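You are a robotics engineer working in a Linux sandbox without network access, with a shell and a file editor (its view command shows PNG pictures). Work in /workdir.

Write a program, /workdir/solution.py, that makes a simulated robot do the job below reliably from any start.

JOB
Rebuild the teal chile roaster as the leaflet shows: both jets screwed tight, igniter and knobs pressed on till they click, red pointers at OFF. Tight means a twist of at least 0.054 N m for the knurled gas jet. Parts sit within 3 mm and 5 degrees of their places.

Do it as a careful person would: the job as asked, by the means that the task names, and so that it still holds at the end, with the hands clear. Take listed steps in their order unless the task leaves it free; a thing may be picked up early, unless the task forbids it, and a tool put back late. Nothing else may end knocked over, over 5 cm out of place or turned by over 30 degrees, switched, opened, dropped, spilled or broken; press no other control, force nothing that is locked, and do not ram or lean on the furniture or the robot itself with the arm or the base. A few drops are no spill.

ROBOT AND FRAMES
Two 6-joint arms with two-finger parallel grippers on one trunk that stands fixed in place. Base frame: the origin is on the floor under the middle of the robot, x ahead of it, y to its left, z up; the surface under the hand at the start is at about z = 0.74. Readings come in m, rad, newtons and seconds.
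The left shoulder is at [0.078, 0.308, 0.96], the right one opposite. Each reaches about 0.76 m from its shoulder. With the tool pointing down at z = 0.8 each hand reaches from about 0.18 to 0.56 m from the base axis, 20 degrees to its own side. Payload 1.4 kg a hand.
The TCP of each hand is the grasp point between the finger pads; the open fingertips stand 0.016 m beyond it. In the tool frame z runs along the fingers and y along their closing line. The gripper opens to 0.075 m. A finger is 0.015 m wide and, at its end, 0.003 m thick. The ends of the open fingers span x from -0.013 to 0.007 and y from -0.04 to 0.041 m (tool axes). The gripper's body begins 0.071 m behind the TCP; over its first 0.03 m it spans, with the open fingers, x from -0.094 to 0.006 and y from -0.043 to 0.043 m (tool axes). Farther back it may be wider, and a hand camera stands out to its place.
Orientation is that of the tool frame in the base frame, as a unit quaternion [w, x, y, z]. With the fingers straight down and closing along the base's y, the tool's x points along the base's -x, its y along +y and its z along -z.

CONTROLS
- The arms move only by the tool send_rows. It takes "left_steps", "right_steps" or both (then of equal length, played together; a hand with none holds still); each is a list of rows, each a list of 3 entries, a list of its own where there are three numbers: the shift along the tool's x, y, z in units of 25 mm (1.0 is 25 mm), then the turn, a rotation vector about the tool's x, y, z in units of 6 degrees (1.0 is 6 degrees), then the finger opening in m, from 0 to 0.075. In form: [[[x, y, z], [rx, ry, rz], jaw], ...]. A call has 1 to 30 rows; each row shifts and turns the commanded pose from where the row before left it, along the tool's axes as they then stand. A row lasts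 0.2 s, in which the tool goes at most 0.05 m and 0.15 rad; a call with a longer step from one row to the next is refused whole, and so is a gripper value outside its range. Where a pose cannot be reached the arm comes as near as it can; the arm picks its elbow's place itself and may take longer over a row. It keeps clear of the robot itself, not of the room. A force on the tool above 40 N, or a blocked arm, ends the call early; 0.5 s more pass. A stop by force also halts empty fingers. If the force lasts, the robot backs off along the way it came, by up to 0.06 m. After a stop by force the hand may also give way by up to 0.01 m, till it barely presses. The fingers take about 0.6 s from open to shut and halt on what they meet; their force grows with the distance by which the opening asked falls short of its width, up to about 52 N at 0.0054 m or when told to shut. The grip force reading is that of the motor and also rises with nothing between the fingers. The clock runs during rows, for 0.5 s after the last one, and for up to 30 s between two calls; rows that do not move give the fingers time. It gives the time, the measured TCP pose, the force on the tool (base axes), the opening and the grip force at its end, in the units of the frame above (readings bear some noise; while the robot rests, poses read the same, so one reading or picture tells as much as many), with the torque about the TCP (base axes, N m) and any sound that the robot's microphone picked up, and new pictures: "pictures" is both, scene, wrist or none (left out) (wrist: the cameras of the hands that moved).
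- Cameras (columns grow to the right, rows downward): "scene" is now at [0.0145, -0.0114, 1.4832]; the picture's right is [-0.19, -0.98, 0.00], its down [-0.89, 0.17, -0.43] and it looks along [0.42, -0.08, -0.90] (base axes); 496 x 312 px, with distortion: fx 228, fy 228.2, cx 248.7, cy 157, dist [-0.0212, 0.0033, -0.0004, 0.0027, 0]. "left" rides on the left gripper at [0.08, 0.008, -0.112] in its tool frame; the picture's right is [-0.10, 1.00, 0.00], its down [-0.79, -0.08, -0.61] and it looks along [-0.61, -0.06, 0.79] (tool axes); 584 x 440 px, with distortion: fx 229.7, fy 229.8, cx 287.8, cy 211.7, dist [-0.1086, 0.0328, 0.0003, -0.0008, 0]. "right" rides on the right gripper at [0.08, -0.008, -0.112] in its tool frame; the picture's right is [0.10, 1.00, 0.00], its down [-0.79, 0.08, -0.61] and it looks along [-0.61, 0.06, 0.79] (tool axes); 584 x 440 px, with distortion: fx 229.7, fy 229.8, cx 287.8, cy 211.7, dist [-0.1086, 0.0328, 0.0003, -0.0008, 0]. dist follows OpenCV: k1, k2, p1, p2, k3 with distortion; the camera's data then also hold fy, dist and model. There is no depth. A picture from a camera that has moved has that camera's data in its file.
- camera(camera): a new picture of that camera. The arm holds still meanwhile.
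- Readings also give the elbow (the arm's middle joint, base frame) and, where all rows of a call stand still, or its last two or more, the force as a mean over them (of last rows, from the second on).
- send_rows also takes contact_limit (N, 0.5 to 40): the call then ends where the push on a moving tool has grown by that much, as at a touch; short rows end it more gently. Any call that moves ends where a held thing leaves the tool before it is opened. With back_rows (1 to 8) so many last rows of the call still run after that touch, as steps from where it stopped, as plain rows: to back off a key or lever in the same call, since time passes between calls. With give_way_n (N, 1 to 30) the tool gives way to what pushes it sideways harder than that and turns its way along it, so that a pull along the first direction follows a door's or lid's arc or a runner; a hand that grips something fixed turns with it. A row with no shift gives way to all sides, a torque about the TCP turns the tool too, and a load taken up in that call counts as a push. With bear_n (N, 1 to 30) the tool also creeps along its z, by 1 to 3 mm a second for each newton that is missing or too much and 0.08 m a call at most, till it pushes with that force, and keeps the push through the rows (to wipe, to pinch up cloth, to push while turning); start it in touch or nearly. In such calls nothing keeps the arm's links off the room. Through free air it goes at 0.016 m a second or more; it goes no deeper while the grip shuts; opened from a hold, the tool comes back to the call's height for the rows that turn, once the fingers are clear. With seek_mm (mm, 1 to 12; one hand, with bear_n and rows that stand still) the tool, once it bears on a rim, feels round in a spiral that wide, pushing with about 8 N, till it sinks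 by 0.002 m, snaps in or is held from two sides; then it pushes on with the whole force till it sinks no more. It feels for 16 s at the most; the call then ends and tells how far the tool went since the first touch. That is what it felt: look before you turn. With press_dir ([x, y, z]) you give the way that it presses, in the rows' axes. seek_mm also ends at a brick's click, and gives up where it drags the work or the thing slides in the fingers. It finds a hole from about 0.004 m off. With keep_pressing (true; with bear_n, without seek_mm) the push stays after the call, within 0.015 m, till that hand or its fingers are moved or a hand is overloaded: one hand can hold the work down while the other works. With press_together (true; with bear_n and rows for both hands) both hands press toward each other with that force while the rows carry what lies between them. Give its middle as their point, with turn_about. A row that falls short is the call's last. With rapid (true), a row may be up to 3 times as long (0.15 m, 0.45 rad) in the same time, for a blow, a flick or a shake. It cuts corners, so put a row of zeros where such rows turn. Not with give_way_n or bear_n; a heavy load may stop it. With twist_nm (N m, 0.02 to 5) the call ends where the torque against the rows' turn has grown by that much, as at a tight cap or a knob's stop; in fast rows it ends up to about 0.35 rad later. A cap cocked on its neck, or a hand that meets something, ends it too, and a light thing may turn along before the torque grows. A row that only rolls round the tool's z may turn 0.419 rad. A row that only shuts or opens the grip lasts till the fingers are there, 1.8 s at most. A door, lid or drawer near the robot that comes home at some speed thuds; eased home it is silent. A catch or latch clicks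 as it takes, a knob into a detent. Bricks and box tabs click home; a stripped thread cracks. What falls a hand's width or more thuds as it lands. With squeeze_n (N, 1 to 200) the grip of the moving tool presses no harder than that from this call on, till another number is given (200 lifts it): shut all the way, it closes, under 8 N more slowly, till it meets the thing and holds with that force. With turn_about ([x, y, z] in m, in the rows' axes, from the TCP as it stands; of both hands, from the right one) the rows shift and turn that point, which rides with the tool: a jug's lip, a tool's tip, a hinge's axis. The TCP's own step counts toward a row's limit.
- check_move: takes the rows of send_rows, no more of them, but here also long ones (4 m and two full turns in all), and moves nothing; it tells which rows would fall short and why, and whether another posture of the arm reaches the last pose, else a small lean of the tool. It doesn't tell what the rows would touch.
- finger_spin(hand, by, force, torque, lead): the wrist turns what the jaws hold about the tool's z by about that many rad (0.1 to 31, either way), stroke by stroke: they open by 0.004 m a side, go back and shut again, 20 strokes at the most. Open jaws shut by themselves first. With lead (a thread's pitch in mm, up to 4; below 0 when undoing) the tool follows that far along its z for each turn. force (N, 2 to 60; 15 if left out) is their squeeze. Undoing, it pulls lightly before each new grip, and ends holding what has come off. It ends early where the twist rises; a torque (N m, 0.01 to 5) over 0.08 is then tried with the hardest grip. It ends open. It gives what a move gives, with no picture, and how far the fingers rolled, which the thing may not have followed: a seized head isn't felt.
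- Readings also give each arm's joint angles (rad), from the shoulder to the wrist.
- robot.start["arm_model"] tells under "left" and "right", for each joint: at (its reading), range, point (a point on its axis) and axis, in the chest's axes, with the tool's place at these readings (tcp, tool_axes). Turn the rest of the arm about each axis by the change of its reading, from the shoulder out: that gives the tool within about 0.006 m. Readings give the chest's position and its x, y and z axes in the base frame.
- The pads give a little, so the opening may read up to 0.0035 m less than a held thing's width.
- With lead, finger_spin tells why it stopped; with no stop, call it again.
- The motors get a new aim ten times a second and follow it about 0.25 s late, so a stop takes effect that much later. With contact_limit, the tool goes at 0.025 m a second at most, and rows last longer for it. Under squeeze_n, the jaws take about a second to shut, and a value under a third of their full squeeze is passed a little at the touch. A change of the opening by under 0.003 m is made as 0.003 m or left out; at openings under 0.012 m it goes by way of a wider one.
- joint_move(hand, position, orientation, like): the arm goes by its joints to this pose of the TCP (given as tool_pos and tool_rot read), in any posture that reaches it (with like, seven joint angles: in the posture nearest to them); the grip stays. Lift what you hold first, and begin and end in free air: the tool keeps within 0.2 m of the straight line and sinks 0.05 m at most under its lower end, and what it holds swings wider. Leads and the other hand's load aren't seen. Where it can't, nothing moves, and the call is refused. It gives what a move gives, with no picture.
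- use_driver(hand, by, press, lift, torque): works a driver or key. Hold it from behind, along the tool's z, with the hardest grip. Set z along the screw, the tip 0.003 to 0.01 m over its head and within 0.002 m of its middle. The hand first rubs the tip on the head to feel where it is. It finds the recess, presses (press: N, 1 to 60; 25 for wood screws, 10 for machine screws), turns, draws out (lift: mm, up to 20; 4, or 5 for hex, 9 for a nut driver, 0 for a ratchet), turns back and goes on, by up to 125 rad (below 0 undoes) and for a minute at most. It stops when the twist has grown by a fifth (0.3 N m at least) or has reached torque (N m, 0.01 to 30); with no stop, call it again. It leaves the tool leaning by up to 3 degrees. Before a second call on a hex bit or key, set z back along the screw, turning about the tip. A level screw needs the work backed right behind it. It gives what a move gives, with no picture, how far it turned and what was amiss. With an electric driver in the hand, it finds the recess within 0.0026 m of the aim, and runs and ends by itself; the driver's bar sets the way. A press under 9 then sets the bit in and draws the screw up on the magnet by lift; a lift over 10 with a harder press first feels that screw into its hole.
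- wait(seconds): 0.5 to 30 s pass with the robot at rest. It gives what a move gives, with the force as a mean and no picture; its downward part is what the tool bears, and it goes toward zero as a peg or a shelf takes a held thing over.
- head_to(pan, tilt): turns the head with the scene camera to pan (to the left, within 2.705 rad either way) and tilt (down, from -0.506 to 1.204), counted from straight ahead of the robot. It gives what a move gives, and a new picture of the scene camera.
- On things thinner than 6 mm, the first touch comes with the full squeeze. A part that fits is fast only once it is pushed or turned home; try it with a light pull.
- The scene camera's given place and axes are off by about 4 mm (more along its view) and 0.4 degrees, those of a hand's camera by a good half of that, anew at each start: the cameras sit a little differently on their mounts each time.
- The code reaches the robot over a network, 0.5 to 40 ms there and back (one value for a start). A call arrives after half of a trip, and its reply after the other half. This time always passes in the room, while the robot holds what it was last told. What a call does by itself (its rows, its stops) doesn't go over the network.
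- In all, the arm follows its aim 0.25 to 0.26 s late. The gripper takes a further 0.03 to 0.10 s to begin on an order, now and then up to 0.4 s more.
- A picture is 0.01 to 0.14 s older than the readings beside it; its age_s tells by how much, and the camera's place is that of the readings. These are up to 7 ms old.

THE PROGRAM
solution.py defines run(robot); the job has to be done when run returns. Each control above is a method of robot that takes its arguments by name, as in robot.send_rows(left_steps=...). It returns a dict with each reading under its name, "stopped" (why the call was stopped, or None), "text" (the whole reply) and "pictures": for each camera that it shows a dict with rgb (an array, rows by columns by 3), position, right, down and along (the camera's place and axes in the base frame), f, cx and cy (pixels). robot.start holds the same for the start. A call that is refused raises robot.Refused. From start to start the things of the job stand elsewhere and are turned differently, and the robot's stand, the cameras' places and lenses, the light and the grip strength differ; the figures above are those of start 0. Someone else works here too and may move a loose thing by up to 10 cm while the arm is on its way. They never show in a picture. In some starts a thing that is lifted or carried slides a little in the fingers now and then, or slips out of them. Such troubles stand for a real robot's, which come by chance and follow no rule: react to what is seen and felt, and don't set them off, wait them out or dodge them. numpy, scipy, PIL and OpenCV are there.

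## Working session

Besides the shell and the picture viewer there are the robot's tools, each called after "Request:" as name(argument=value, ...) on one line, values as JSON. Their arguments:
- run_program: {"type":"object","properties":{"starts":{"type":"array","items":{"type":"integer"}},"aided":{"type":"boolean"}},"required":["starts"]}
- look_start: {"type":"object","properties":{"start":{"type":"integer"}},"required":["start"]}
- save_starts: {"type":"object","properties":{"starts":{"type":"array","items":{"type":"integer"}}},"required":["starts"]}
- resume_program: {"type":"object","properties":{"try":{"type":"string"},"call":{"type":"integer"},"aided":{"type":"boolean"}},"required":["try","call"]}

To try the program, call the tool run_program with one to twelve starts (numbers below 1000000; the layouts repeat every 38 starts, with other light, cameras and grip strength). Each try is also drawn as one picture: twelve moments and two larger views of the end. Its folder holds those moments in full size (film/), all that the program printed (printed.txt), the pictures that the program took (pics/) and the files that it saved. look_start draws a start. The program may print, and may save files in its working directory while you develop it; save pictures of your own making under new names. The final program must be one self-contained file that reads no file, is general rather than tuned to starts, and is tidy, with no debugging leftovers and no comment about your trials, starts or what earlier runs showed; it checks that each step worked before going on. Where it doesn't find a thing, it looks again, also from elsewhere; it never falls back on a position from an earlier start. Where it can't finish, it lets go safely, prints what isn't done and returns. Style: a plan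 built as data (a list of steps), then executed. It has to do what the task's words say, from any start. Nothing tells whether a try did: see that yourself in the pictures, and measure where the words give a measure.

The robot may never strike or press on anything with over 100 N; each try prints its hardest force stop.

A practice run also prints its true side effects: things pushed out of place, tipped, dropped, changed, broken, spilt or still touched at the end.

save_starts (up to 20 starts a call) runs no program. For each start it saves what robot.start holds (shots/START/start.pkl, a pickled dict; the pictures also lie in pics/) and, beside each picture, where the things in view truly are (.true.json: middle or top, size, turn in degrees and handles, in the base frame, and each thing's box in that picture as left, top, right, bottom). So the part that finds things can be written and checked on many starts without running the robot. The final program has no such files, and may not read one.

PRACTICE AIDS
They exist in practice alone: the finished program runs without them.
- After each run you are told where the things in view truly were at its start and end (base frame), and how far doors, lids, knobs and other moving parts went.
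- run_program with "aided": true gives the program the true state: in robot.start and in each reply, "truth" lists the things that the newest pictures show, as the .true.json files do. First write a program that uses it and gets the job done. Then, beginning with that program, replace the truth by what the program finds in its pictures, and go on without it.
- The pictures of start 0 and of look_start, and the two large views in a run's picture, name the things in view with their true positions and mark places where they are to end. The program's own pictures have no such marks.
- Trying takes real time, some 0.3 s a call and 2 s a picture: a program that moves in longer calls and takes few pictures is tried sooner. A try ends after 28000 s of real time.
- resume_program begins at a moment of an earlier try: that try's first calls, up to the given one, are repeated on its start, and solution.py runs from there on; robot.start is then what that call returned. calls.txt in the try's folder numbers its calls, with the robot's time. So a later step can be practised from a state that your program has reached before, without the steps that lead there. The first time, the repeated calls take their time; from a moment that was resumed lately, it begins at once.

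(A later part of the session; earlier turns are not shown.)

Request:
run_program(starts=[81,90,92,94,97,110,112,96,99,80,84,113], aided=true)

```text
start 81: the program ran to its end; ended at 620 s after 356 calls; force stops 0; side effects: none; picture: runs/056_start81/film.png
truly, at the start (base frame, m): chile roaster middle [0.624, -0.004, 0.779], turned -89.0 degrees; burner body middle [0.723, 0.238, 0.767], turned -92.0 degrees; large flame ring middle [0.697, 0.367, 0.753], turned -90.0 degrees; large flame cover middle [0.548, 0.365, 0.752], turned -90.0 degrees; small flame ring middle [0.389, 0.274, 0.747], turned -140.0 degrees; small flame cover middle [0.615, 0.211, 0.753], turned -176.0 degrees; pan support middle [0.514, -0.285, 0.784], turned -180.0 degrees; pan support middle [0.514, -0.325, 0.784], turned -180.0 degrees; pan support middle [0.514, -0.365, 0.784], turned -180.0 degrees; pan support middle [0.514, -0.405, 0.784], turned -180.0 degrees; roasting screen middle [0.668, -0.309, 0.758], turned -90.0 degrees; knurled gas jet middle [0.472, -0.185, 0.77], turned -90.0 degrees; knurled gas jet middle [0.518, -0.185, 0.77], turned -90.0 degrees; spark igniter middle [0.495, -0.235, 0.769], turned -90.0 degrees; gas knob middle [0.495, 0.187, 0.76], turned -65.0 degrees; gas knob middle [0.495, 0.259, 0.76], turned -125.0 degrees
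truly, at the end (base frame, m): chile roaster middle [0.337, -0.002, 0.779], turned -93.0 degrees; burner body middle [0.723, 0.238, 0.767], turned -92.0 degrees; large flame ring middle [0.697, 0.367, 0.753], turned -90.0 degrees; large flame cover middle [0.548, 0.365, 0.752], turned -90.0 degrees; small flame ring middle [0.389, 0.274, 0.747], turned -140.0 degrees; small flame cover middle [0.615, 0.211, 0.753], turned -176.0 degrees; pan support middle [0.304, 0.057, 0.839], turned 132.0 degrees; pan support middle [0.514, -0.325, 0.784], turned -180.0 degrees; pan support middle [0.514, -0.365, 0.784], turned -180.0 degrees; pan support middle [0.514, -0.405, 0.784], turned -180.0 degrees; roasting screen middle [0.668, -0.309, 0.758], turned -90.0 degrees; knurled gas jet middle [0.472, -0.185, 0.77], turned -90.0 degrees; knurled gas jet middle [0.518, -0.185, 0.77], turned -90.0 degrees; spark igniter middle [0.495, -0.235, 0.769], turned -90.0 degrees; gas knob middle [0.495, 0.187, 0.76], turned -65.0 degrees; gas knob middle [0.495, 0.259, 0.76], turned -125.0 degrees

start 90: the program ran to its end; ended at 674 s after 364 calls; force stops 0; side effects: none; picture: runs/056_start90/film.png
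truly, at the start (base frame, m): chile roaster middle [0.547, 0.0, 0.779], turned -91.0 degrees; burner body middle [0.647, 0.221, 0.767], turned -90.0 degrees; large flame ring middle [0.689, 0.362, 0.753], turned -92.0 degrees; large flame cover middle [0.498, 0.365, 0.752], turned -90.0 degrees; small flame ring middle [0.38, 0.174, 0.747], turned -59.0 degrees; small flame cover middle [0.53, 0.263, 0.753], turned -27.0 degrees; pan support middle [0.464, -0.285, 0.784], turned -180.0 degrees; pan support middle [0.464, -0.325, 0.784], turned -180.0 degrees; pan support middle [0.464, -0.365, 0.784], turned -180.0 degrees; pan support middle [0.464, -0.405, 0.784], turned -180.0 degrees; roasting screen middle [0.622, -0.316, 0.758], turned -89.0 degrees; knurled gas jet middle [0.422, -0.185, 0.77], turned -90.0 degrees; knurled gas jet middle [0.468, -0.185, 0.77], turned -90.0 degrees; spark igniter middle [0.445, -0.235, 0.769], turned -90.0 degrees; gas knob middle [0.462, 0.177, 0.76], turned -161.0 degrees; gas knob middle [0.402, 0.294, 0.758], turned 91.0 degrees
truly, at the end (base frame, m): chile roaster middle [0.335, -0.005, 0.779], turned -95.0 degrees; burner body middle [0.647, 0.221, 0.767], turned -90.0 degrees; large flame ring middle [0.689, 0.362, 0.753], turned -92.0 degrees; large flame cover middle [0.498, 0.365, 0.752], turned -90.0 degrees; small flame ring middle [0.38, 0.174, 0.747], turned -59.0 degrees; small flame cover middle [0.53, 0.263, 0.753], turned -27.0 degrees; pan support middle [0.305, 0.055, 0.839], turned 130.0 degrees; pan support middle [0.464, -0.326, 0.784], turned -180.0 degrees; pan support middle [0.432, -0.032, 0.804], turned 147.0 degrees; pan support middle [0.419, 0.045, 0.839], turned 40.0 degrees; roasting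 screen middle [0.622, -0.316, 0.758], turned -89.0 degrees; knurled gas jet middle [0.422, -0.186, 0.77], turned -90.0 degrees; knurled gas jet middle [0.468, -0.186, 0.77], turned -90.0 degrees; spark igniter middle [0.445, -0.236, 0.769], turned -90.0 degrees; gas knob middle [0.462, 0.177, 0.76], turned -161.0 degrees; gas knob middle [0.402, 0.294, 0.758], turned 91.0 degrees

start 92: the program ran to its end; ended at 446 s after 246 calls; force stops 0; side effects: none; picture: runs/056_start92/film.png
truly, at the start (base frame, m): chile roaster middle [0.555, 0.003, 0.779], turned -88.0 degrees; burner body middle [0.702, 0.218, 0.767], turned -177.0 degrees; large flame ring middle [0.647, 0.367, 0.753], turned -90.0 degrees; large flame cover middle [0.498, 0.365, 0.752], turned -90.0 degrees; small flame ring middle [0.55, 0.236, 0.753], turned -95.0 degrees; small flame cover middle [0.363, 0.289, 0.747], turned 145.0 degrees; pan support middle [0.466, -0.275, 0.784], turned -178.0 degrees; pan support middle [0.468, -0.315, 0.784], turned -178.0 degrees; pan support middle [0.469, -0.355, 0.784], turned -178.0 degrees; pan support middle [0.47, -0.395, 0.784], turned -178.0 degrees; roasting screen middle [0.622, -0.3, 0.758], turned -90.0 degrees; knurled gas jet middle [0.421, -0.176, 0.77], turned -88.0 degrees; knurled gas jet middle [0.467, -0.175, 0.77], turned -88.0 degrees; spark igniter middle [0.446, -0.226, 0.769], turned -88.0 degrees; gas knob middle [0.492, 0.178, 0.76], turned -86.0 degrees; gas knob middle [0.445, 0.259, 0.76], turned -125.0 degrees
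truly, at the end (base frame, m): chile roaster middle [0.338, 0.009, 0.779], turned -83.0 degrees; burner body middle [0.702, 0.218, 0.767], turned -177.0 degrees; large flame ring middle [0.647, 0.367, 0.753], turned -90.0 degrees; large flame cover middle [0.498, 0.365, 0.752], turned -90.0 degrees; small flame ring middle [0.55, 0.236, 0.753], turned -95.0 degrees; small flame cover middle [0.363, 0.289, 0.747], turned 145.0 degrees; pan support middle [0.464, -0.113, 0.754], turned -163.0 degrees; pan support middle [0.41, 0.075, 0.839], turned 52.0 degrees; pan support middle [0.469, -0.355, 0.784], turned -178.0 degrees; pan support middle [0.297, 0.062, 0.839], turned 142.0 degrees; roasting screen middle [0.622, -0.3, 0.758], turned -90.0 degrees; knurled gas jet middle [0.421, -0.176, 0.77], turned -88.0 degrees; knurled gas jet middle [0.467, -0.175, 0.77], turned -88.0 degrees; spark igniter middle [0.446, -0.226, 0.769], turned -88.0 degrees; gas knob middle [0.492, 0.178, 0.76], turned -86.0 degrees; gas knob middle [0.445, 0.259, 0.76], turned -125.0 degrees

start 94: the program ran to its end; ended at 586 s after 317 calls; force stops 0; side effects: none; picture: runs/056_start94/film.png
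truly, at the start (base frame, m): chile roaster middle [0.573, -0.1, 0.779], turned -90.0 degrees; burner body middle [0.656, 0.112, 0.767], turned -19.0 degrees; large flame ring middle [0.719, 0.258, 0.752], turned -95.0 degrees; large flame cover middle [0.47, 0.26, 0.752], turned 169.0 degrees; small flame ring middle [0.53, 0.083, 0.753], turned -90.0 degrees; small flame cover middle [0.526, 0.144, 0.753], turned -2.0 degrees; pan support middle [0.464, -0.374, 0.784], turned -180.0 degrees; pan support middle [0.464, -0.414, 0.784], turned -180.0 degrees; pan support middle [0.464, -0.454, 0.784], turned -180.0 degrees; pan support middle [0.464, -0.494, 0.784], turned -180.0 degrees; roasting screen middle [0.622, -0.4, 0.758], turned -90.0 degrees; knurled gas jet middle [0.422, -0.274, 0.77], turned -90.0 degrees; spark igniter middle [0.389, -0.318, 0.746], turned -141.0 degrees; gas knob middle [0.445, 0.087, 0.76], turned -65.0 degrees; gas knob middle [0.379, 0.141, 0.754], turned -61.0 degrees; mill spindle middle [0.445, 0.398, 0.838], turned -90.0 degrees
truly, at the end (base frame, m): chile roaster middle [0.331, -0.101, 0.779], turned -97.0 degrees; burner body middle [0.656, 0.112, 0.767], turned -19.0 degrees; large flame ring middle [0.719, 0.258, 0.752], turned -95.0 degrees; large flame cover middle [0.47, 0.26, 0.752], turned 169.0 degrees; small flame ring middle [0.53, 0.083, 0.753], turned -90.0 degrees; small flame cover middle [0.526, 0.144, 0.753], turned -2.0 degrees; pan support middle [0.416, -0.054, 0.839], turned 38.0 degrees; pan support middle [0.303, -0.04, 0.839], turned 128.0 degrees; pan support middle [0.464, -0.454, 0.784], turned -180.0 degrees; pan support middle [0.464, -0.494, 0.784], turned -180.0 degrees; roasting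 screen middle [0.622, -0.4, 0.758], turned -90.0 degrees; knurled gas jet middle [0.422, -0.274, 0.77], turned -90.0 degrees; knurled gas jet middle [0.468, -0.274, 0.77], turned -90.0 degrees; spark igniter middle [0.389, -0.318, 0.746], turned -141.0 degrees; gas knob middle [0.445, 0.087, 0.76], turned -65.0 degrees; gas knob middle [0.379, 0.141, 0.754], turned -61.0 degrees

start 97: the program ran to its end; ended at 808 s after 424 calls; force stops 0; side effects: none; picture: runs/056_start97/film.png
truly, at the start (base frame, m): chile roaster middle [0.566, -0.068, 0.779], turned -90.0 degrees; burner body middle [0.647, 0.171, 0.767], turned -90.0 degrees; large flame ring middle [0.647, 0.317, 0.753], turned -90.0 degrees; large flame cover middle [0.498, 0.315, 0.752], turned -90.0 degrees; small flame ring middle [0.53, 0.133, 0.753], turned -90.0 degrees; small flame cover middle [0.351, 0.311, 0.747], turned 163.0 degrees; pan support middle [0.464, -0.335, 0.784], turned -180.0 degrees; pan support middle [0.464, -0.375, 0.784], turned -180.0 degrees; pan support middle [0.464, -0.415, 0.784], turned -180.0 degrees; pan support middle [0.464, -0.455, 0.784], turned -180.0 degrees; roasting screen middle [0.616, -0.355, 0.758], turned -90.0 degrees; knurled gas jet middle [0.422, -0.235, 0.77], turned -90.0 degrees; gas knob middle [0.398, 0.136, 0.758], turned 79.0 degrees; gas knob middle [0.395, 0.203, 0.757], turned -110.0 degrees; mill spindle middle [0.445, 0.448, 0.838], turned -90.0 degrees; crank washer middle [0.445, 0.498, 0.778], turned -90.0 degrees
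truly, at the end (base frame, m): chile roaster middle [0.337, -0.074, 0.779], turned -96.0 degrees; burner body middle [0.647, 0.171, 0.767], turned -90.0 degrees; large flame ring middle [0.647, 0.317, 0.753], turned -90.0 degrees; large flame cover middle [0.498, 0.315, 0.752], turned -90.0 degrees; small flame ring middle [0.53, 0.133, 0.753], turned -90.0 degrees; small flame cover middle [0.351, 0.311, 0.747], turned 163.0 degrees; pan support middle [0.432, -0.159, 0.821], turned 140.0 degrees; pan support middle [0.421, -0.025, 0.839], turned 39.0 degrees; pan support middle [0.464, -0.417, 0.784], turned -180.0 degrees; pan support middle [0.442, -0.146, 0.804], turned -26.0 degrees; roasting screen middle [0.616, -0.355, 0.758], turned -90.0 degrees; knurled gas jet middle [0.422, -0.237, 0.77], turned -90.0 degrees; knurled gas jet middle [0.442, -0.252, 0.77], turned -99.0 degrees; spark igniter middle [0.445, -0.287, 0.769], turned -90.0 degrees; gas knob middle [0.398, 0.136, 0.758], turned 79.0 degrees; gas knob middle [0.395, 0.203, 0.757], turned -110.0 degrees

start 110: the program ran to its end; ended at 527 s after 280 calls; force stops 0; side effects: none; picture: runs/056_start110/film.png
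truly, at the start (base frame, m): chile roaster middle [0.594, -0.052, 0.779], turned -88.0 degrees; burner body middle [0.697, 0.171, 0.767], turned -90.0 degrees; large flame ring middle [0.697, 0.317, 0.753], turned -90.0 degrees; large flame cover middle [0.548, 0.315, 0.752], turned -90.0 degrees; small flame ring middle [0.571, 0.136, 0.753], turned 178.0 degrees; small flame cover middle [0.58, 0.205, 0.753], turned -90.0 degrees; pan support middle [0.514, -0.335, 0.784], turned -180.0 degrees; pan support middle [0.514, -0.375, 0.784], turned -180.0 degrees; pan support middle [0.514, -0.415, 0.784], turned -180.0 degrees; pan support middle [0.514, -0.455, 0.784], turned -180.0 degrees; roasting screen middle [0.672, -0.35, 0.758], turned -90.0 degrees; knurled gas jet middle [0.472, -0.235, 0.77], turned -90.0 degrees; knurled gas jet middle [0.518, -0.235, 0.77], turned -90.0 degrees; gas knob middle [0.445, 0.177, 0.757], turned -74.0 degrees; gas knob middle [0.424, 0.254, 0.754], turned 22.0 degrees; mill spindle middle [0.495, 0.448, 0.838], turned -90.0 degrees
truly, at the end (base frame, m): chile roaster middle [0.328, -0.048, 0.779], turned -93.0 degrees; burner body middle [0.697, 0.171, 0.767], turned -90.0 degrees; large flame ring middle [0.697, 0.317, 0.753], turned -90.0 degrees; large flame cover middle [0.548, 0.315, 0.752], turned -90.0 degrees; small flame ring middle [0.571, 0.136, 0.753], turned 178.0 degrees; small flame cover middle [0.58, 0.205, 0.753], turned -90.0 degrees; pan support middle [0.296, 0.011, 0.839], turned 132.0 degrees; pan support middle [0.514, -0.375, 0.784], turned -180.0 degrees; pan support middle [0.514, -0.415, 0.784], turned -180.0 degrees; pan support middle [0.514, -0.455, 0.784], turned -180.0 degrees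; roasting screen middle [0.672, -0.35, 0.758], turned -90.0 degrees; knurled gas jet middle [0.472, -0.235, 0.77], turned -90.0 degrees; knurled gas jet middle [0.518, -0.235, 0.77], turned -90.0 degrees; gas knob middle [0.445, 0.177, 0.757], turned -74.0 degrees; gas knob middle [0.424, 0.254, 0.754], turned 22.0 degrees; mill spindle middle [0.495, 0.448, 0.838], turned -90.0 degrees

start 112: the program ran to its end; ended at 511 s after 278 calls; force stops 0; side effects: none; picture: runs/056_start112/film.png
truly, at the start (base frame, m): chile roaster middle [0.55, 0.001, 0.779], turned -90.0 degrees; burner body middle [0.66, 0.214, 0.767], turned -89.0 degrees; large flame ring middle [0.657, 0.36, 0.753], turned -89.0 degrees; large flame cover middle [0.508, 0.356, 0.752], turned -89.0 degrees; small flame ring middle [0.355, 0.309, 0.747], turned -175.0 degrees; small flame cover middle [0.542, 0.246, 0.753], turned -89.0 degrees; pan support middle [0.464, -0.285, 0.784], turned -180.0 degrees; pan support middle [0.464, -0.325, 0.784], turned -180.0 degrees; pan support middle [0.464, -0.365, 0.784], turned -180.0 degrees; pan support middle [0.464, -0.405, 0.784], turned -180.0 degrees; roasting screen middle [0.622, -0.3, 0.758], turned -90.0 degrees; knurled gas jet middle [0.422, -0.185, 0.77], turned -90.0 degrees; knurled gas jet middle [0.468, -0.185, 0.77], turned -90.0 degrees; spark igniter middle [0.445, -0.235, 0.769], turned -90.0 degrees; gas knob middle [0.473, 0.183, 0.76], turned -30.0 degrees; gas knob middle [0.382, 0.218, 0.754], turned -29.0 degrees
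truly, at the end (base frame, m): chile roaster middle [0.327, -0.001, 0.779], turned -87.0 degrees; burner body middle [0.66, 0.214, 0.767], turned -89.0 degrees; large flame ring middle [0.657, 0.36, 0.753], turned -89.0 degrees; large flame cover middle [0.508, 0.356, 0.752], turned -89.0 degrees; small flame ring middle [0.355, 0.309, 0.747], turned -175.0 degrees; small flame cover middle [0.542, 0.246, 0.753], turned -89.0 degrees; pan support middle [0.289, 0.055, 0.839], turned 138.0 degrees; pan support middle [0.404, 0.06, 0.839], turned 48.0 degrees; pan support middle [0.464, -0.365, 0.784], turned -180.0 degrees; pan support middle [0.464, -0.405, 0.784], turned -180.0 degrees; roasting screen middle [0.622, -0.3, 0.758], turned -90.0 degrees; knurled gas jet middle [0.422, -0.185, 0.77], turned -90.0 degrees; knurled gas jet middle [0.468, -0.185, 0.77], turned -90.0 degrees; spark igniter middle [0.445, -0.235, 0.769], turned -90.0 degrees; gas knob middle [0.473, 0.183, 0.76], turned -30.0 degrees; gas knob middle [0.382, 0.218, 0.754], turned -29.0 degrees

start 96: the program ran to its end; ended at 659 s after 362 calls; force stops 0; side effects: none; picture: runs/056_start96/film.png
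truly, at the start (base frame, m): chile roaster middle [0.623, 0.06, 0.779], turned -90.0 degrees; burner body middle [0.709, 0.268, 0.767], turned -90.0 degrees; large flame ring middle [0.755, 0.41, 0.753], turned -104.0 degrees; large flame cover middle [0.559, 0.411, 0.752], turned -90.0 degrees; small flame ring middle [0.592, 0.23, 0.753], turned -90.0 degrees; small flame cover middle [0.529, 0.303, 0.753], turned 47.0 degrees; pan support middle [0.514, -0.235, 0.784], turned -180.0 degrees; pan support middle [0.514, -0.275, 0.784], turned -180.0 degrees; pan support middle [0.514, -0.315, 0.784], turned -180.0 degrees; pan support middle [0.514, -0.355, 0.784], turned -180.0 degrees; roasting screen middle [0.672, -0.25, 0.758], turned -90.0 degrees; knurled gas jet middle [0.472, -0.135, 0.77], turned -90.0 degrees; knurled gas jet middle [0.518, -0.135, 0.77], turned -90.0 degrees; spark igniter middle [0.44, -0.174, 0.746], turned -99.0 degrees; gas knob middle [0.507, 0.233, 0.76], turned -65.0 degrees; gas knob middle [0.41, 0.396, 0.754], turned -2.0 degrees
truly, at the end (base frame, m): chile roaster middle [0.341, 0.061, 0.779], turned -83.0 degrees; burner body middle [0.709, 0.268, 0.767], turned -90.0 degrees; large flame ring middle [0.755, 0.41, 0.753], turned -104.0 degrees; large flame cover middle [0.559, 0.411, 0.752], turned -90.0 degrees; small flame ring middle [0.592, 0.23, 0.753], turned -90.0 degrees; small flame cover middle [0.529, 0.303, 0.753], turned 47.0 degrees; pan support middle [0.514, -0.235, 0.784], turned 180.0 degrees; pan support middle [0.413, 0.127, 0.839], turned 52.0 degrees; pan support middle [0.299, 0.114, 0.839], turned 142.0 degrees; pan support middle [0.329, 0.01, 0.809], turned -18.0 degrees; roasting screen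 middle [0.672, -0.25, 0.758], turned -90.0 degrees; knurled gas jet middle [0.472, -0.135, 0.77], turned -90.0 degrees; knurled gas jet middle [0.518, -0.135, 0.77], turned -90.0 degrees; spark igniter middle [0.44, -0.174, 0.746], turned -99.0 degrees; gas knob middle [0.507, 0.233, 0.76], turned -65.0 degrees; gas knob middle [0.41, 0.396, 0.754], turned -2.0 degrees

start 99: the program ran to its end; ended at 358 s after 204 calls; force stops 0; side effects: none; picture: runs/056_start99/film.png
truly, at the start (base frame, m): chile roaster middle [0.61, -0.107, 0.779], turned 88.0 degrees; burner body middle [0.699, 0.112, 0.767], turned -90.0 degrees; large flame ring middle [0.699, 0.258, 0.753], turned -90.0 degrees; large flame cover middle [0.55, 0.256, 0.752], turned -90.0 degrees; small flame ring middle [0.582, 0.074, 0.753], turned -90.0 degrees; small flame cover middle [0.556, 0.136, 0.753], turned 163.0 degrees; pan support middle [0.518, -0.478, 0.784], turned -178.0 degrees; pan support middle [0.52, -0.518, 0.784], turned -178.0 degrees; roasting screen middle [0.672, -0.4, 0.758], turned -90.0 degrees; knurled gas jet middle [0.468, -0.3, 0.77], turned -88.0 degrees; knurled gas jet middle [0.514, -0.298, 0.77], turned -88.0 degrees; gas knob middle [0.468, 0.106, 0.76], turned -135.0 degrees; gas knob middle [0.389, 0.182, 0.754], turned 137.0 degrees; mill spindle middle [0.495, 0.398, 0.838], turned -90.0 degrees; crank washer middle [0.495, 0.448, 0.778], turned -90.0 degrees; spindle block middle [0.495, 0.42, 0.758], turned -90.0 degrees
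truly, at the end (base frame, m): chile roaster middle [0.343, -0.107, 0.779], turned 92.0 degrees; burner body middle [0.699, 0.112, 0.767], turned -90.0 degrees; large flame ring middle [0.699, 0.258, 0.753], turned -90.0 degrees; large flame cover middle [0.55, 0.256, 0.752], turned -90.0 degrees; small flame ring middle [0.582, 0.074, 0.753], turned -90.0 degrees; small flame cover middle [0.556, 0.136, 0.753], turned 163.0 degrees; pan support middle [0.266, -0.167, 0.839], turned -133.0 degrees; pan support middle [0.381, -0.164, 0.839], turned -43.0 degrees; pan support middle [0.518, -0.478, 0.784], turned -178.0 degrees; pan support middle [0.52, -0.518, 0.784], turned -178.0 degrees; roasting screen middle [0.672, -0.4, 0.758], turned -90.0 degrees; knurled gas jet middle [0.468, -0.3, 0.77], turned -87.0 degrees; knurled gas jet middle [0.514, -0.298, 0.77], turned -87.0 degrees; spark igniter middle [0.435, -0.371, 0.746], turned 143.0 degrees; gas knob middle [0.468, 0.106, 0.76], turned -135.0 degrees; gas knob middle [0.389, 0.182, 0.754], turned 137.0 degrees

start 80: the program ran to its end; ended at 780 s after 417 calls; force stops 1, the hardest at 40 N; side effects: none; picture: runs/056_start80/film.png
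truly, at the start (base frame, m): chile roaster middle [0.56, -0.014, 0.779], turned -89.0 degrees; burner body middle [0.647, 0.221, 0.767], turned -90.0 degrees; large flame ring middle [0.709, 0.357, 0.753], turned 6.0 degrees; large flame cover middle [0.498, 0.365, 0.752], turned -90.0 degrees; small flame ring middle [0.356, 0.309, 0.747], turned 1.0 degrees; small flame cover middle [0.52, 0.246, 0.753], turned -2.0 degrees; pan support middle [0.464, -0.285, 0.784], turned -180.0 degrees; pan support middle [0.464, -0.325, 0.784], turned -180.0 degrees; pan support middle [0.464, -0.365, 0.784], turned -180.0 degrees; pan support middle [0.464, -0.405, 0.784], turned -180.0 degrees; roasting screen middle [0.624, -0.306, 0.758], turned -91.0 degrees; knurled gas jet middle [0.422, -0.185, 0.77], turned -90.0 degrees; knurled gas jet middle [0.468, -0.185, 0.77], turned -90.0 degrees; gas knob middle [0.415, 0.187, 0.76], turned 160.0 degrees; gas knob middle [0.381, 0.25, 0.754], turned 9.0 degrees; mill spindle middle [0.445, 0.498, 0.838], turned -90.0 degrees
truly, at the end (base frame, m): chile roaster middle [0.329, -0.012, 0.779], turned -94.0 degrees; burner body middle [0.647, 0.221, 0.767], turned -90.0 degrees; large flame ring middle [0.709, 0.357, 0.753], turned 6.0 degrees; large flame cover middle [0.498, 0.365, 0.752], turned -90.0 degrees; small flame ring middle [0.356, 0.309, 0.747], turned 1.0 degrees; small flame cover middle [0.52, 0.246, 0.753], turned -2.0 degrees; pan support middle [0.297, 0.047, 0.839], turned 131.0 degrees; pan support middle [0.464, -0.325, 0.784], turned -180.0 degrees; pan support middle [0.464, -0.365, 0.784], turned -180.0 degrees; pan support middle [0.464, -0.405, 0.784], turned -180.0 degrees; roasting screen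 middle [0.624, -0.306, 0.758], turned -91.0 degrees; knurled gas jet middle [0.422, -0.185, 0.77], turned -90.0 degrees; knurled gas jet middle [0.468, -0.185, 0.77], turned -90.0 degrees; spark igniter middle [0.445, -0.235, 0.769], turned -90.0 degrees; gas knob middle [0.415, 0.187, 0.76], turned 160.0 degrees; gas knob middle [0.381, 0.25, 0.754], turned 9.0 degrees

start 84: the program ran to its end; ended at 524 s after 277 calls; force stops 0; side effects: none; picture: runs/056_start84/film.png
truly, at the start (base frame, m): chile roaster middle [0.623, 0.05, 0.779], turned -90.0 degrees; burner body middle [0.731, 0.264, 0.767], turned -109.0 degrees; large flame ring middle [0.697, 0.417, 0.753], turned -90.0 degrees; large flame cover middle [0.548, 0.415, 0.752], turned -90.0 degrees; small flame ring middle [0.58, 0.233, 0.753], turned -90.0 degrees; small flame cover middle [0.58, 0.305, 0.753], turned -90.0 degrees; pan support middle [0.514, -0.235, 0.784], turned -180.0 degrees; pan support middle [0.514, -0.275, 0.784], turned -180.0 degrees; pan support middle [0.514, -0.315, 0.784], turned -180.0 degrees; pan support middle [0.514, -0.355, 0.784], turned -180.0 degrees; roasting screen middle [0.672, -0.25, 0.758], turned -90.0 degrees; knurled gas jet middle [0.472, -0.135, 0.77], turned -90.0 degrees; knurled gas jet middle [0.518, -0.135, 0.77], turned -90.0 degrees; spark igniter middle [0.495, -0.185, 0.769], turned -90.0 degrees; gas knob middle [0.495, 0.237, 0.76], turned -65.0 degrees; gas knob middle [0.445, 0.302, 0.757], turned -25.0 degrees
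truly, at the end (base frame, m): chile roaster middle [0.343, 0.053, 0.779], turned -83.0 degrees; burner body middle [0.731, 0.264, 0.767], turned -109.0 degrees; large flame ring middle [0.697, 0.417, 0.753], turned -90.0 degrees; large flame cover middle [0.548, 0.415, 0.752], turned -90.0 degrees; small flame ring middle [0.58, 0.233, 0.753], turned -90.0 degrees; small flame cover middle [0.58, 0.305, 0.753], turned -90.0 degrees; pan support middle [0.514, -0.235, 0.784], turned -180.0 degrees; pan support middle [0.301, 0.106, 0.839], turned 142.0 degrees; pan support middle [0.415, 0.121, 0.839], turned 52.0 degrees; pan support middle [0.514, -0.355, 0.784], turned -180.0 degrees; roasting screen middle [0.672, -0.25, 0.758], turned -90.0 degrees; knurled gas jet middle [0.472, -0.135, 0.77], turned -90.0 degrees; knurled gas jet middle [0.518, -0.135, 0.77], turned -90.0 degrees; spark igniter middle [0.495, -0.185, 0.769], turned -90.0 degrees; gas knob middle [0.495, 0.237, 0.76], turned -65.0 degrees; gas knob middle [0.445, 0.302, 0.757], turned -25.0 degrees

start 113: the program ran to its end; ended at 439 s after 245 calls; force stops 0; side effects: none; picture: runs/056_start113/film.png
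truly, at the start (base frame, m): chile roaster middle [0.573, 0.0, 0.779], turned -90.0 degrees; burner body middle [0.681, 0.211, 0.767], turned 71.0 degrees; large flame ring middle [0.647, 0.367, 0.753], turned -90.0 degrees; large flame cover middle [0.498, 0.365, 0.752], turned -90.0 degrees; small flame ring middle [0.36, 0.324, 0.747], turned 103.0 degrees; small flame cover middle [0.53, 0.255, 0.753], turned -90.0 degrees; pan support middle [0.466, -0.281, 0.784], turned 180.0 degrees; pan support middle [0.465, -0.321, 0.784], turned 180.0 degrees; pan support middle [0.465, -0.361, 0.784], turned 180.0 degrees; pan support middle [0.465, -0.401, 0.784], turned 180.0 degrees; roasting screen middle [0.624, -0.288, 0.758], turned -90.0 degrees; knurled gas jet middle [0.424, -0.181, 0.77], turned -90.0 degrees; knurled gas jet middle [0.47, -0.181, 0.77], turned -90.0 degrees; spark igniter middle [0.447, -0.231, 0.769], turned -90.0 degrees; gas knob middle [0.386, 0.177, 0.754], turned 165.0 degrees; gas knob middle [0.445, 0.259, 0.76], turned -125.0 degrees
truly, at the end (base frame, m): chile roaster middle [0.344, 0.003, 0.779], turned -85.0 degrees; burner body middle [0.681, 0.211, 0.767], turned 71.0 degrees; large flame ring middle [0.647, 0.367, 0.753], turned -90.0 degrees; large flame cover middle [0.498, 0.365, 0.752], turned -90.0 degrees; small flame ring middle [0.36, 0.324, 0.747], turned 103.0 degrees; small flame cover middle [0.53, 0.255, 0.753], turned -90.0 degrees; pan support middle [0.303, 0.057, 0.839], turned 140.0 degrees; pan support middle [0.418, 0.067, 0.839], turned 50.0 degrees; pan support middle [0.465, -0.362, 0.784], turned 180.0 degrees; pan support middle [0.465, -0.402, 0.784], turned 180.0 degrees; roasting screen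 middle [0.624, -0.288, 0.758], turned -90.0 degrees; knurled gas jet middle [0.424, -0.181, 0.77], turned -90.0 degrees; knurled gas jet middle [0.47, -0.182, 0.77], turned -90.0 degrees; spark igniter middle [0.447, -0.231, 0.769], turned -90.0 degrees; gas knob middle [0.386, 0.177, 0.754], turned 165.0 degrees; gas knob middle [0.445, 0.259, 0.76], turned -125.0 degrees
```

```bash
cd /workdir; for s in 81 90 92 94 97 110 112 96 99 80 84 113; do echo "== $s"; awk '/=====.*back left/,0' runs/056_start$s/log.txt | grep -E "TROUBLE|=====|study|tipping|INJECT|verdict|missing|FAILED|Error" | uniq -f2 | cut -c1-135 | sed 's/===== do_step//; s/pan support/PS/; s/the right arm stopped: //' | grep -v "injected)" | head -22; done
```

```text
== 81
#115 t181  put in the back left PS real 268 cpu 22
#128 t213 INJECTED PS (289.1 67.1 871.0 | yaw -45.1 tilt 4.9) -> [297.9  63.6 871. ]
#137 t227 missing PS truly [259. 101. 841.] -47.0 107
#137 t227 missing PS truly [ 514. -405.  784.] -180.0 0
#137 t227 missing gas knob truly [495. 187. 760.] -65.0 0
#137 t227 missing small flame ring truly [389. 274. 747.] -140.0 0
#146 t243 study PS (293.1 54.4 765.9 | yaw 141.7 tilt 37.0) 0.60 | err [   3.9 -157.8   45.9] tilt 90 dyaw -50.3
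#149 t251 missing PS truly [275. 245. 744.] -168.0 90
#149 t251 missing PS truly [ 514. -405.  784.] -180.0 0
#149 t251 missing gas knob truly [495. 187. 760.] -65.0 0
#158 t264 study PS (150.1 139.8 773.1 | yaw 82.2 tilt 86.4) 0.84 | err [-122.7 -144.8   45.7] tilt 90 dyaw 70.2
#161 t272 missing PS truly [275. 245. 744.] -168.0 90
#161 t272 missing PS truly [ 514. -405.  784.] -180.0 0
#161 t272 missing gas knob truly [495. 187. 760.] -65.0 0
#170 t286 study PS (243.1 283.1 743.6 | yaw 11.4 tilt 90.0) 1.51 | err [-5.4  4.2 -0.4] tilt 90 dyaw -0.6
#180 t311 tipping 3.45 (260.0 240.0 760.0 | yaw 0.0 tilt 0.0)
#190 t332 missing PS truly [246. 242. 744.] -16.0 90
#190 t332 missing PS truly [ 514. -405.  784.] -180.0 0
#190 t332 missing gas knob truly [495. 187. 760.] -65.0 0
#200 t346 study PS (248.7 203.2 743.6 | yaw 164.1 tilt 90.0) 1.71 | err [-5.3  3.5 -0.4] tilt 90 dyaw 0.1
#212 t358 study PS (173.3 161.1 751.7 | yaw 94.0 tilt 84.9) 1.39 | err [ -74.7 -117.6   30.2] tilt 90 dyaw -70.0
#220 t380 TROUBLE something is in the fingers' way
== 90
#113 t174  put in the back left PS real 253 cpu 13
#125 t202 INJECTED PS (438.8 -368.7 810.4 | yaw -29.0 tilt 0.9) -> [354.8  12.1 891.1]
#134 t215 missing PS truly [432. -32. 804.] 147.0 90
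#134 t215 missing gas knob truly [462. 177. 760.] -161.0 0
#143 t231 study PS (394.1 -55.7 800.3 | yaw -83.1 tilt 68.2) 1.03 | err [-0.5 -2.6 -6. ] rel [ 3.8 -2.2 -6. ] true [ 77.3 -18.
#146 t238 missing PS truly [432. -32. 804.] 147.0 90
#146 t238 missing gas knob truly [462. 177. 760.] -161.0 0
#156 t260 study PS (534.9 -256.7 812.5 | yaw -14.3 tilt 53.0) 0.77 | err [97.  27.9 -5.7] tilt 0 dyaw -14.3
#160 t272 missing PS truly [432. -32. 804.] 147.0 90
#160 t272 missing gas knob truly [462. 177. 760.] -161.0 0
#169 t286 study PS (393.6 -55.4 802.9 | yaw -32.2 tilt 90.0) 1.61 | err [-1.6 -1.1 -1.1] rel [ 2.3 -1.1 -1.1] true [ 77.3 -18.
#244 t439 verdict True True [-0.6 -1.1 -0.5] 0
#244 t439  put in the front left PS real 617 cpu 43
#255 t460 INJECTED PS (442.5 -288.7 810.4 | yaw -68.3 tilt 0.8) -> [ 441.5 -283.4  886.3]
#263 t467 missing PS truly [ 478. -286.  762.] -180.0 71
#263 t467 missing gas knob truly [462. 177. 760.] -161.0 0
#272 t482 study PS (434.9 -288.7 769.3 | yaw 1.3 tilt 73.1) 1.39 | err [-0.7 -2.3  0.1] tilt 71 dyaw 1.3
#363 t670 verdict True True [ 1.5 -1.1 -0.5] 0
#363 t670 ===== stand_back real 922 cpu 56
== 92
#106 t180  put in the back left PS real 271 cpu 14
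#170 t302 verdict True True [-0.5 -1.5 -0.5] 0
#170 t302  put in the front left PS real 458 cpu 19
#180 t322 INJECTED PS (442.5 -279.4 810.2 | yaw -88.7 tilt 1.1) -> [382.4 -50.2 885.5]
#188 t329 missing PS truly [ 464. -113.  754.] -163.0 58
#188 t329 missing gas knob truly [492. 178. 760.] -86.0 0
#197 t347 study PS (435.8 -129.6 741.2 | yaw 5.4 tilt 12.6) 1.06 | err [-8.6 -6.5 24.1] tilt 58 dyaw -11.6
#201 t359 missing PS truly [ 464. -113.  754.] -163.0 58
#201 t359 missing gas knob truly [492. 178. 760.] -86.0 0
#211 t378 study PS (421.0 -126.8 750.0 | yaw 16.2 tilt 59.0) 1.34 | err [-1.7 -1.8 -0.7] tilt 58 dyaw -0.8
#245 t442 verdict True True [ 2.3 -0.7 -0.5] 0
#245 t442 ===== stand_back real 650 cpu 39
== 94
#108 t181  put in the back left PS real 260 cpu 17
#119 t204 INJECTED PS (441.9 -378.5 810.9 | yaw -82.0 tilt 0.8) -> [ 440.  -327.2  888.3]
#127 t211 missing PS truly [ 456. -340.  800.] -157.0 0
#127 t211 missing gas jet truly [ 468. -274.  770.] -90.0 0
#136 t228 study PS (437.1 -350.7 760.3 | yaw 22.5 tilt 0.3) 1.51 | err [-1.  -3.5 -1.3] tilt 0 dyaw -0.5
#214 t392 verdict True True [-1.3 -1.3 -0.5] 0
#214 t392  put in the front left PS real 550 cpu 33
#223 t408 INJECTED PS (441.3 -418.6 810.0 | yaw -61.4 tilt 0.8) -> [ 437.3 -300.   902.6]
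#231 t416 missing PS truly [ 480. -375.  762.] -180.0 72
#231 t416 missing gas jet truly [ 468. -274.  770.] -90.0 0
#240 t433 study PS (416.5 -221.5 816.0 | yaw 11.9 tilt 51.3) 0.61 | err [  21.6 -143.5  -51.8] rel [  42.  -138.1  -51.8] true
#243 t441 missing PS truly [ 480. -375.  762.] -180.0 72
#252 t460 study PS (436.2 -378.6 769.0 | yaw 0.9 tilt 72.9) 1.42 | err [-1.3 -3.2 -0.1] tilt 72 dyaw 0.9
#316 t582 verdict True True [ 1.3 -1.1 -0.5] 0
#316 t582 ===== stand_back real 767 cpu 51
== 97
#142 t237  put in the back left PS real 362 cpu 18
#152 t258 study PS (445.7 -377.2 746.0 | yaw -0.5 tilt 0.0) 1.42 | err [ 1.  -0.3  0.5] tilt 0 dyaw -0.5
#161 t276 study PS (447.0 -458.0 746.0 | yaw -1.4 tilt 0.0) 1.67 | err [ 2.2 -1.4  0.5] tilt 0 dyaw -1.4
#170 t294 study PS (446.5 -337.2 746.0 | yaw -0.8 tilt 0.0) 1.57 | err [ 1.7 -0.5  0.5] tilt 0 dyaw -0.8
#179 t318 INJECTED PS (444.1 -457.0 811.7 | yaw -20.6 tilt 0.5) -> [ 421.1 -147.8  871.4]
#187 t326 missing PS truly [ 464. -417.  784.] -180.0 0
#187 t326 missing PS truly [ 444. -154.  804.] -14.0 90
#187 t326 missing small flame cover truly [351. 311. 747.] 163.0 0
#196 t341 study PS (457.0 -196.6 800.5 | yaw 133.6 tilt 89.7) 1.25 | err [  6.9  -1.3 -13.9] rel [  4.4  -2.8 -13.9] true [ 93
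#273 t498 verdict True True [-1.5 -0.8 -0.5] 0
#273 t498  put in the front left PS real 698 cpu 47
#283 t516 INJECTED PS (444.7 -338.4 812.1 | yaw -94.4 tilt 0.9) -> [378.5 -98.9 889.7]
#291 t524 missing PS truly [ 432. -158.  821.] 140.0 90
#291 t524 missing PS truly [ 464. -417.  784.] -180.0 0
#291 t524 missing PS truly [ 444. -154.  804.] -14.0 90
#291 t524 missing small flame cover truly [351. 311. 747.] 163.0 0
#300 t539 study PS (409.8 -171.7 823.7 | yaw -44.1 tilt 7.9) 0.78 | err [-20.8   1.2 -16.5] rel [-23.2  -2.8 -16.5] true [ 93.
#304 t552 missing PS truly [ 432. -158.  821.] 140.0 90
#304 t552 missing PS truly [ 464. -417.  784.] -180.0 0
#304 t552 missing PS truly [ 444. -154.  804.] -14.0 90
#304 t552 missing small flame cover truly [351. 311. 747.] 163.0 0
#314 t575 study PS (431.2 -114.0 812.8 | yaw -114.0 tilt 74.5) 1.03 | err [-26.4  11.  -20. ] rel [-30.    6.2 -20. ] true [ 9
== 110
#90 t148  put in the back left PS real 204 cpu 13
#101 t175 INJECTED PS (488.6 -338.8 808.5 | yaw 2.6 tilt 14.3) -> [393.  -82.7 877.7]
#109 t183 missing PS truly [ 667. -199.  748.] -125.0 93
#119 t201 study PS (442.8 6.8 816.7 | yaw -71.6 tilt 26.2) 0.46 | err [-234.3  182.2   34.2] tilt 93 dyaw 53.4
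#122 t207 missing PS truly [ 667. -199.  748.] -125.0 93
#132 t228 study PS (405.4 -22.4 810.5 | yaw -63.9 tilt 76.6) 0.49 | err [-244.3  148.1   35.2] tilt 93 dyaw 61.1
#135 t235 missing PS truly [ 667. -199.  748.] -125.0 93
#144 t254 study PS (688.7 -238.4 747.9 | yaw 59.0 tilt 88.3) 1.47 | err [ 0.3 -2.1 -2.1] tilt 93 dyaw 4.0
#156 t283 TROUBLE stopped in row 4 (right hand): the held thing left the tool; the commanded pose is now the mea
#162 t292 missing PS truly [ 671. -205.  749.] -115.0 90
#171 t308 study PS (700.3 -240.9 743.6 | yaw 66.0 tilt 90.0) 1.47 | err [ 1.9 -2.7 -5.4] tilt 90 dyaw 1.0
#189 t349 TROUBLE the PS has turned in the fingers
#240 t450 TROUBLE GIVEN UP Overtime()
#242 t453 ===== stand_back real 598 cpu 54
#243 t458  put in the front left PS real 602 cpu 55
#279 t523 verdict True True [ 1.5 -1.  -0.5] 0
#279 t523 ===== stand_back real 663 cpu 58
== 112
#106 t177  put in the back left PS real 250 cpu 13
#139 t244 TROUBLE the PS is not where it was
#144 t250 missing PS truly [308.  29. 838.] 138.0 0
#154 t271 study PS (317.3 -71.8 755.5 | yaw 58.1 tilt 53.5) 0.71 | err [ -13.6 -102.7  -46.1] rel [ -18.2 -102.3  -46.1] true 
#158 t282 missing PS truly [308.  29. 838.] 138.0 0
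#167 t299 study PS (302.0 49.1 746.7 | yaw 133.4 tilt 6.7) 0.92 | err [-21.9  30.4 -52.6] rel [-19.7  31.2 -52.6] true [-39.1 
#170 t306 missing PS truly [308.  29. 838.] 138.0 0
#179 t322 study PS (429.5 83.1 830.7 | yaw -65.2 tilt 34.4) 0.71 | err [128.4  48.  -49.3] rel [132.   40.6 -49.3] true [-39.1
#182 t330 missing PS truly [308.  29. 838.] 138.0 0
#191 t347 study PS (291.3 42.6 799.5 | yaw -41.6 tilt 0.4) 1.45 | err [-2.6  0.8  0. ] rel [-1.4  0.2  0. ] true [-39.1  31.  
#228 t420 verdict True True [ 0.1 -1.4 -0.5] 0
#228 t420  put in the front left PS real 569 cpu 53
#240 t446 INJECTED PS (273.2 68.3 873.4 | yaw 136.8 tilt 0.5) -> [276.9  73.5 869.5]
#277 t507 verdict True True [ 1.5 -0.4 -0.5] 0
#277 t507 ===== stand_back real 670 cpu 58
== 96
#100 t156  put in the back left PS real 232 cpu 13
#119 t193 INJECTED PS (291.8 -17.4 868.5 | yaw 46.1 tilt 14.5) -> [301.3 -28.2 863.1]
#210 t367 verdict True True [-0.5 -1.5 -0.5] 0
#210 t367  put in the front left PS real 570 cpu 23
#220 t388 INJECTED PS (483.8 -358.5 810.3 | yaw 2.9 tilt 14.3) -> [305.  -24.7 870.3]
#228 t396 missing PS truly [329.  10. 809.] -18.0 82
#228 t396 missing gas knob truly [507. 233. 760.] -65.0 0
#228 t396 missing small flame ring truly [592. 230. 753.] -90.0 0
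#237 t412 study PS (395.6 -7.2 768.8 | yaw 87.0 tilt 63.9) 0.79 | err [ 31.1  -5.  -19.1] rel [ 33.1  -8.6 -19.1] true [-39.8 
#241 t424 missing PS truly [329.  10. 809.] -18.0 82
#241 t424 missing gas knob truly [507. 233. 760.] -65.0 0
#241 t424 missing small flame ring truly [592. 230. 753.] -90.0 0
#251 t439 study PS (190.1 14.3 754.7 | yaw 96.6 tilt 58.6) 0.74 | err [-147.1  -17.9  -18.4] rel [-146.1   -2.1  -18.4] true [
#254 t447 missing PS truly [329.  10. 809.] -18.0 82
#254 t447 missing gas knob truly [507. 233. 760.] -65.0 0
#254 t447 missing small flame ring truly [592. 230. 753.] -90.0 0
#263 t463 study PS (493.6 -23.0 750.8 | yaw 3.7 tilt 63.7) 0.63 | err [139.2 -25.4 -24.3] rel [138.9 -40.7 -24.3] true [-39.8 
#267 t474 missing PS truly [329.  10. 809.] -18.0 82
#267 t474 missing gas knob truly [507. 233. 760.] -65.0 0
#267 t474 missing small flame ring truly [592. 230. 753.] -90.0 0
#276 t488 study PS (148.9 -224.6 796.3 | yaw -35.7 tilt 63.9) 0.54 | err [-145.7 -237.7  -38.4] rel [-168.4 -220.8  -38.4] tru
#280 t499 missing PS truly [329.  10. 809.] -18.0 82
== 99
#90 t148  put in the back left PS real 206 cpu 13
#103 t176 INJECTED PS (490.7 -399.6 810.6 | yaw 6.2 tilt 14.2) -> [ 250.7 -178.7  875.5]
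#140 t234 verdict True True [-0.9 -1.  -0.5] 0
#140 t234  put in the front left PS real 336 cpu 18
#151 t256 INJECTED PS (495.8 -441.2 811.2 | yaw 17.3 tilt 4.5) -> [ 470.  -360.2  892.9]
#159 t263 missing PS truly [ 489. -383.  800.] -155.0 0
#168 t278 study PS (472.2 -393.7 759.8 | yaw 24.6 tilt 0.5) 1.54 | err [ 0.9 -2.9 -1.7] tilt 0 dyaw -0.4
#203 t355 verdict True True [ 0.6  0.  -0.5] 0
#203 t355 ===== stand_back real 493 cpu 29
== 80
#109 t175  put in the back left PS real 260 cpu 17
#119 t196 study PS (443.5 -288.9 746.1 | yaw 3.1 tilt 0.3) 1.50 | err [-1.2 -2.6  0.5] tilt 0 dyaw 3.1
#128 t214 study PS (444.1 -405.8 746.0 | yaw -0.9 tilt 0.0) 1.48 | err [-0.6 -1.1  0.5] tilt 0 dyaw -0.9
#137 t232 study PS (442.0 -364.7 746.0 | yaw 0.3 tilt 0.0) 1.45 | err [-2.7  0.4  0.5] tilt 0 dyaw 0.3
#148 t257 INJECTED PS (441.1 -286.1 811.8 | yaw -22.9 tilt 0.9) -> [319.8  26.6 885.6]
#157 t270 missing roasting screen truly [ 624. -306.  758.] -91.0 0
#157 t270 missing PS truly [357. -27. 812.] -166.0 81
#157 t270 missing PS truly [ 464. -325.  784.] -180.0 0
#166 t286 study PS (450.1 1.2 756.8 | yaw -14.6 tilt 73.7) 0.57 | err [ 83.4  61.8 -30.1] rel [ 85.3  67.9 -30.1] true [  7.3 
#169 t292 missing roasting screen truly [ 624. -306.  758.] -91.0 0
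#169 t292 missing PS truly [357. -27. 812.] -166.0 81
#169 t292 missing PS truly [ 464. -325.  784.] -180.0 0
#178 t307 study PS (323.6 3.8 804.8 | yaw 20.2 tilt 82.6) 1.36 | err [-5.1 -0.9 -0.5] rel [ 0.5 -0.6 -0.5] true [  7.3 -13.  -
#187 t333 tipping 4.16 (260.0 -280.0 762.6 | yaw -144.3 tilt 9.0)
#199 t357 missing roasting screen truly [ 624. -306.  758.] -91.0 0
#199 t357 missing PS truly [ 244. -276.  744.] 6.0 90
#199 t357 missing PS truly [ 464. -325.  784.] -180.0 0
#208 t374 study PS (442.6 -326.1 746.0 | yaw 0.0 tilt 0.0) 1.52 | err [-2.1 -1.1  0.5] tilt 0 dyaw 0.0
#219 t390 study PS (263.1 -316.2 743.6 | yaw -174.5 tilt 90.0) 1.72 | err [-3.8 -3.7 -0.4] tilt 90 dyaw -0.5
#256 t476 TROUBLE GIVEN UP Overtime()
#264 t491 ===== stand_back real 678 cpu 68
#284 t528  put in the front left PS real 709 cpu 69
== 84
#102 t171  put in the back left PS real 243 cpu 17
#239 t455 verdict True True [-0.2  0.5 -0.5] 0
#239 t455  put in the front left PS real 657 cpu 25
#276 t520 verdict True True [ 1.3 -0.5 -0.5] 0
#276 t520 ===== stand_back real 717 cpu 27
== 113
#102 t170  put in the back left PS real 254 cpu 14
#115 t201 INJECTED PS (282.9 68.1 872.6 | yaw 178.3 tilt 0.2) -> [292.5  79.9 872.5]
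#194 t350 verdict True True [-0.7 -1.  -0.5] 0
#194 t350  put in the front left PS real 548 cpu 23
#208 t380 INJECTED PS (281.9 67.7 872.6 | yaw 39.7 tilt 0.4) -> [288.6  77.2 868.1]
#244 t434 verdict True True [ 0.4 -0.9 -0.5] 0
#244 t434 ===== stand_back real 673 cpu 27
```

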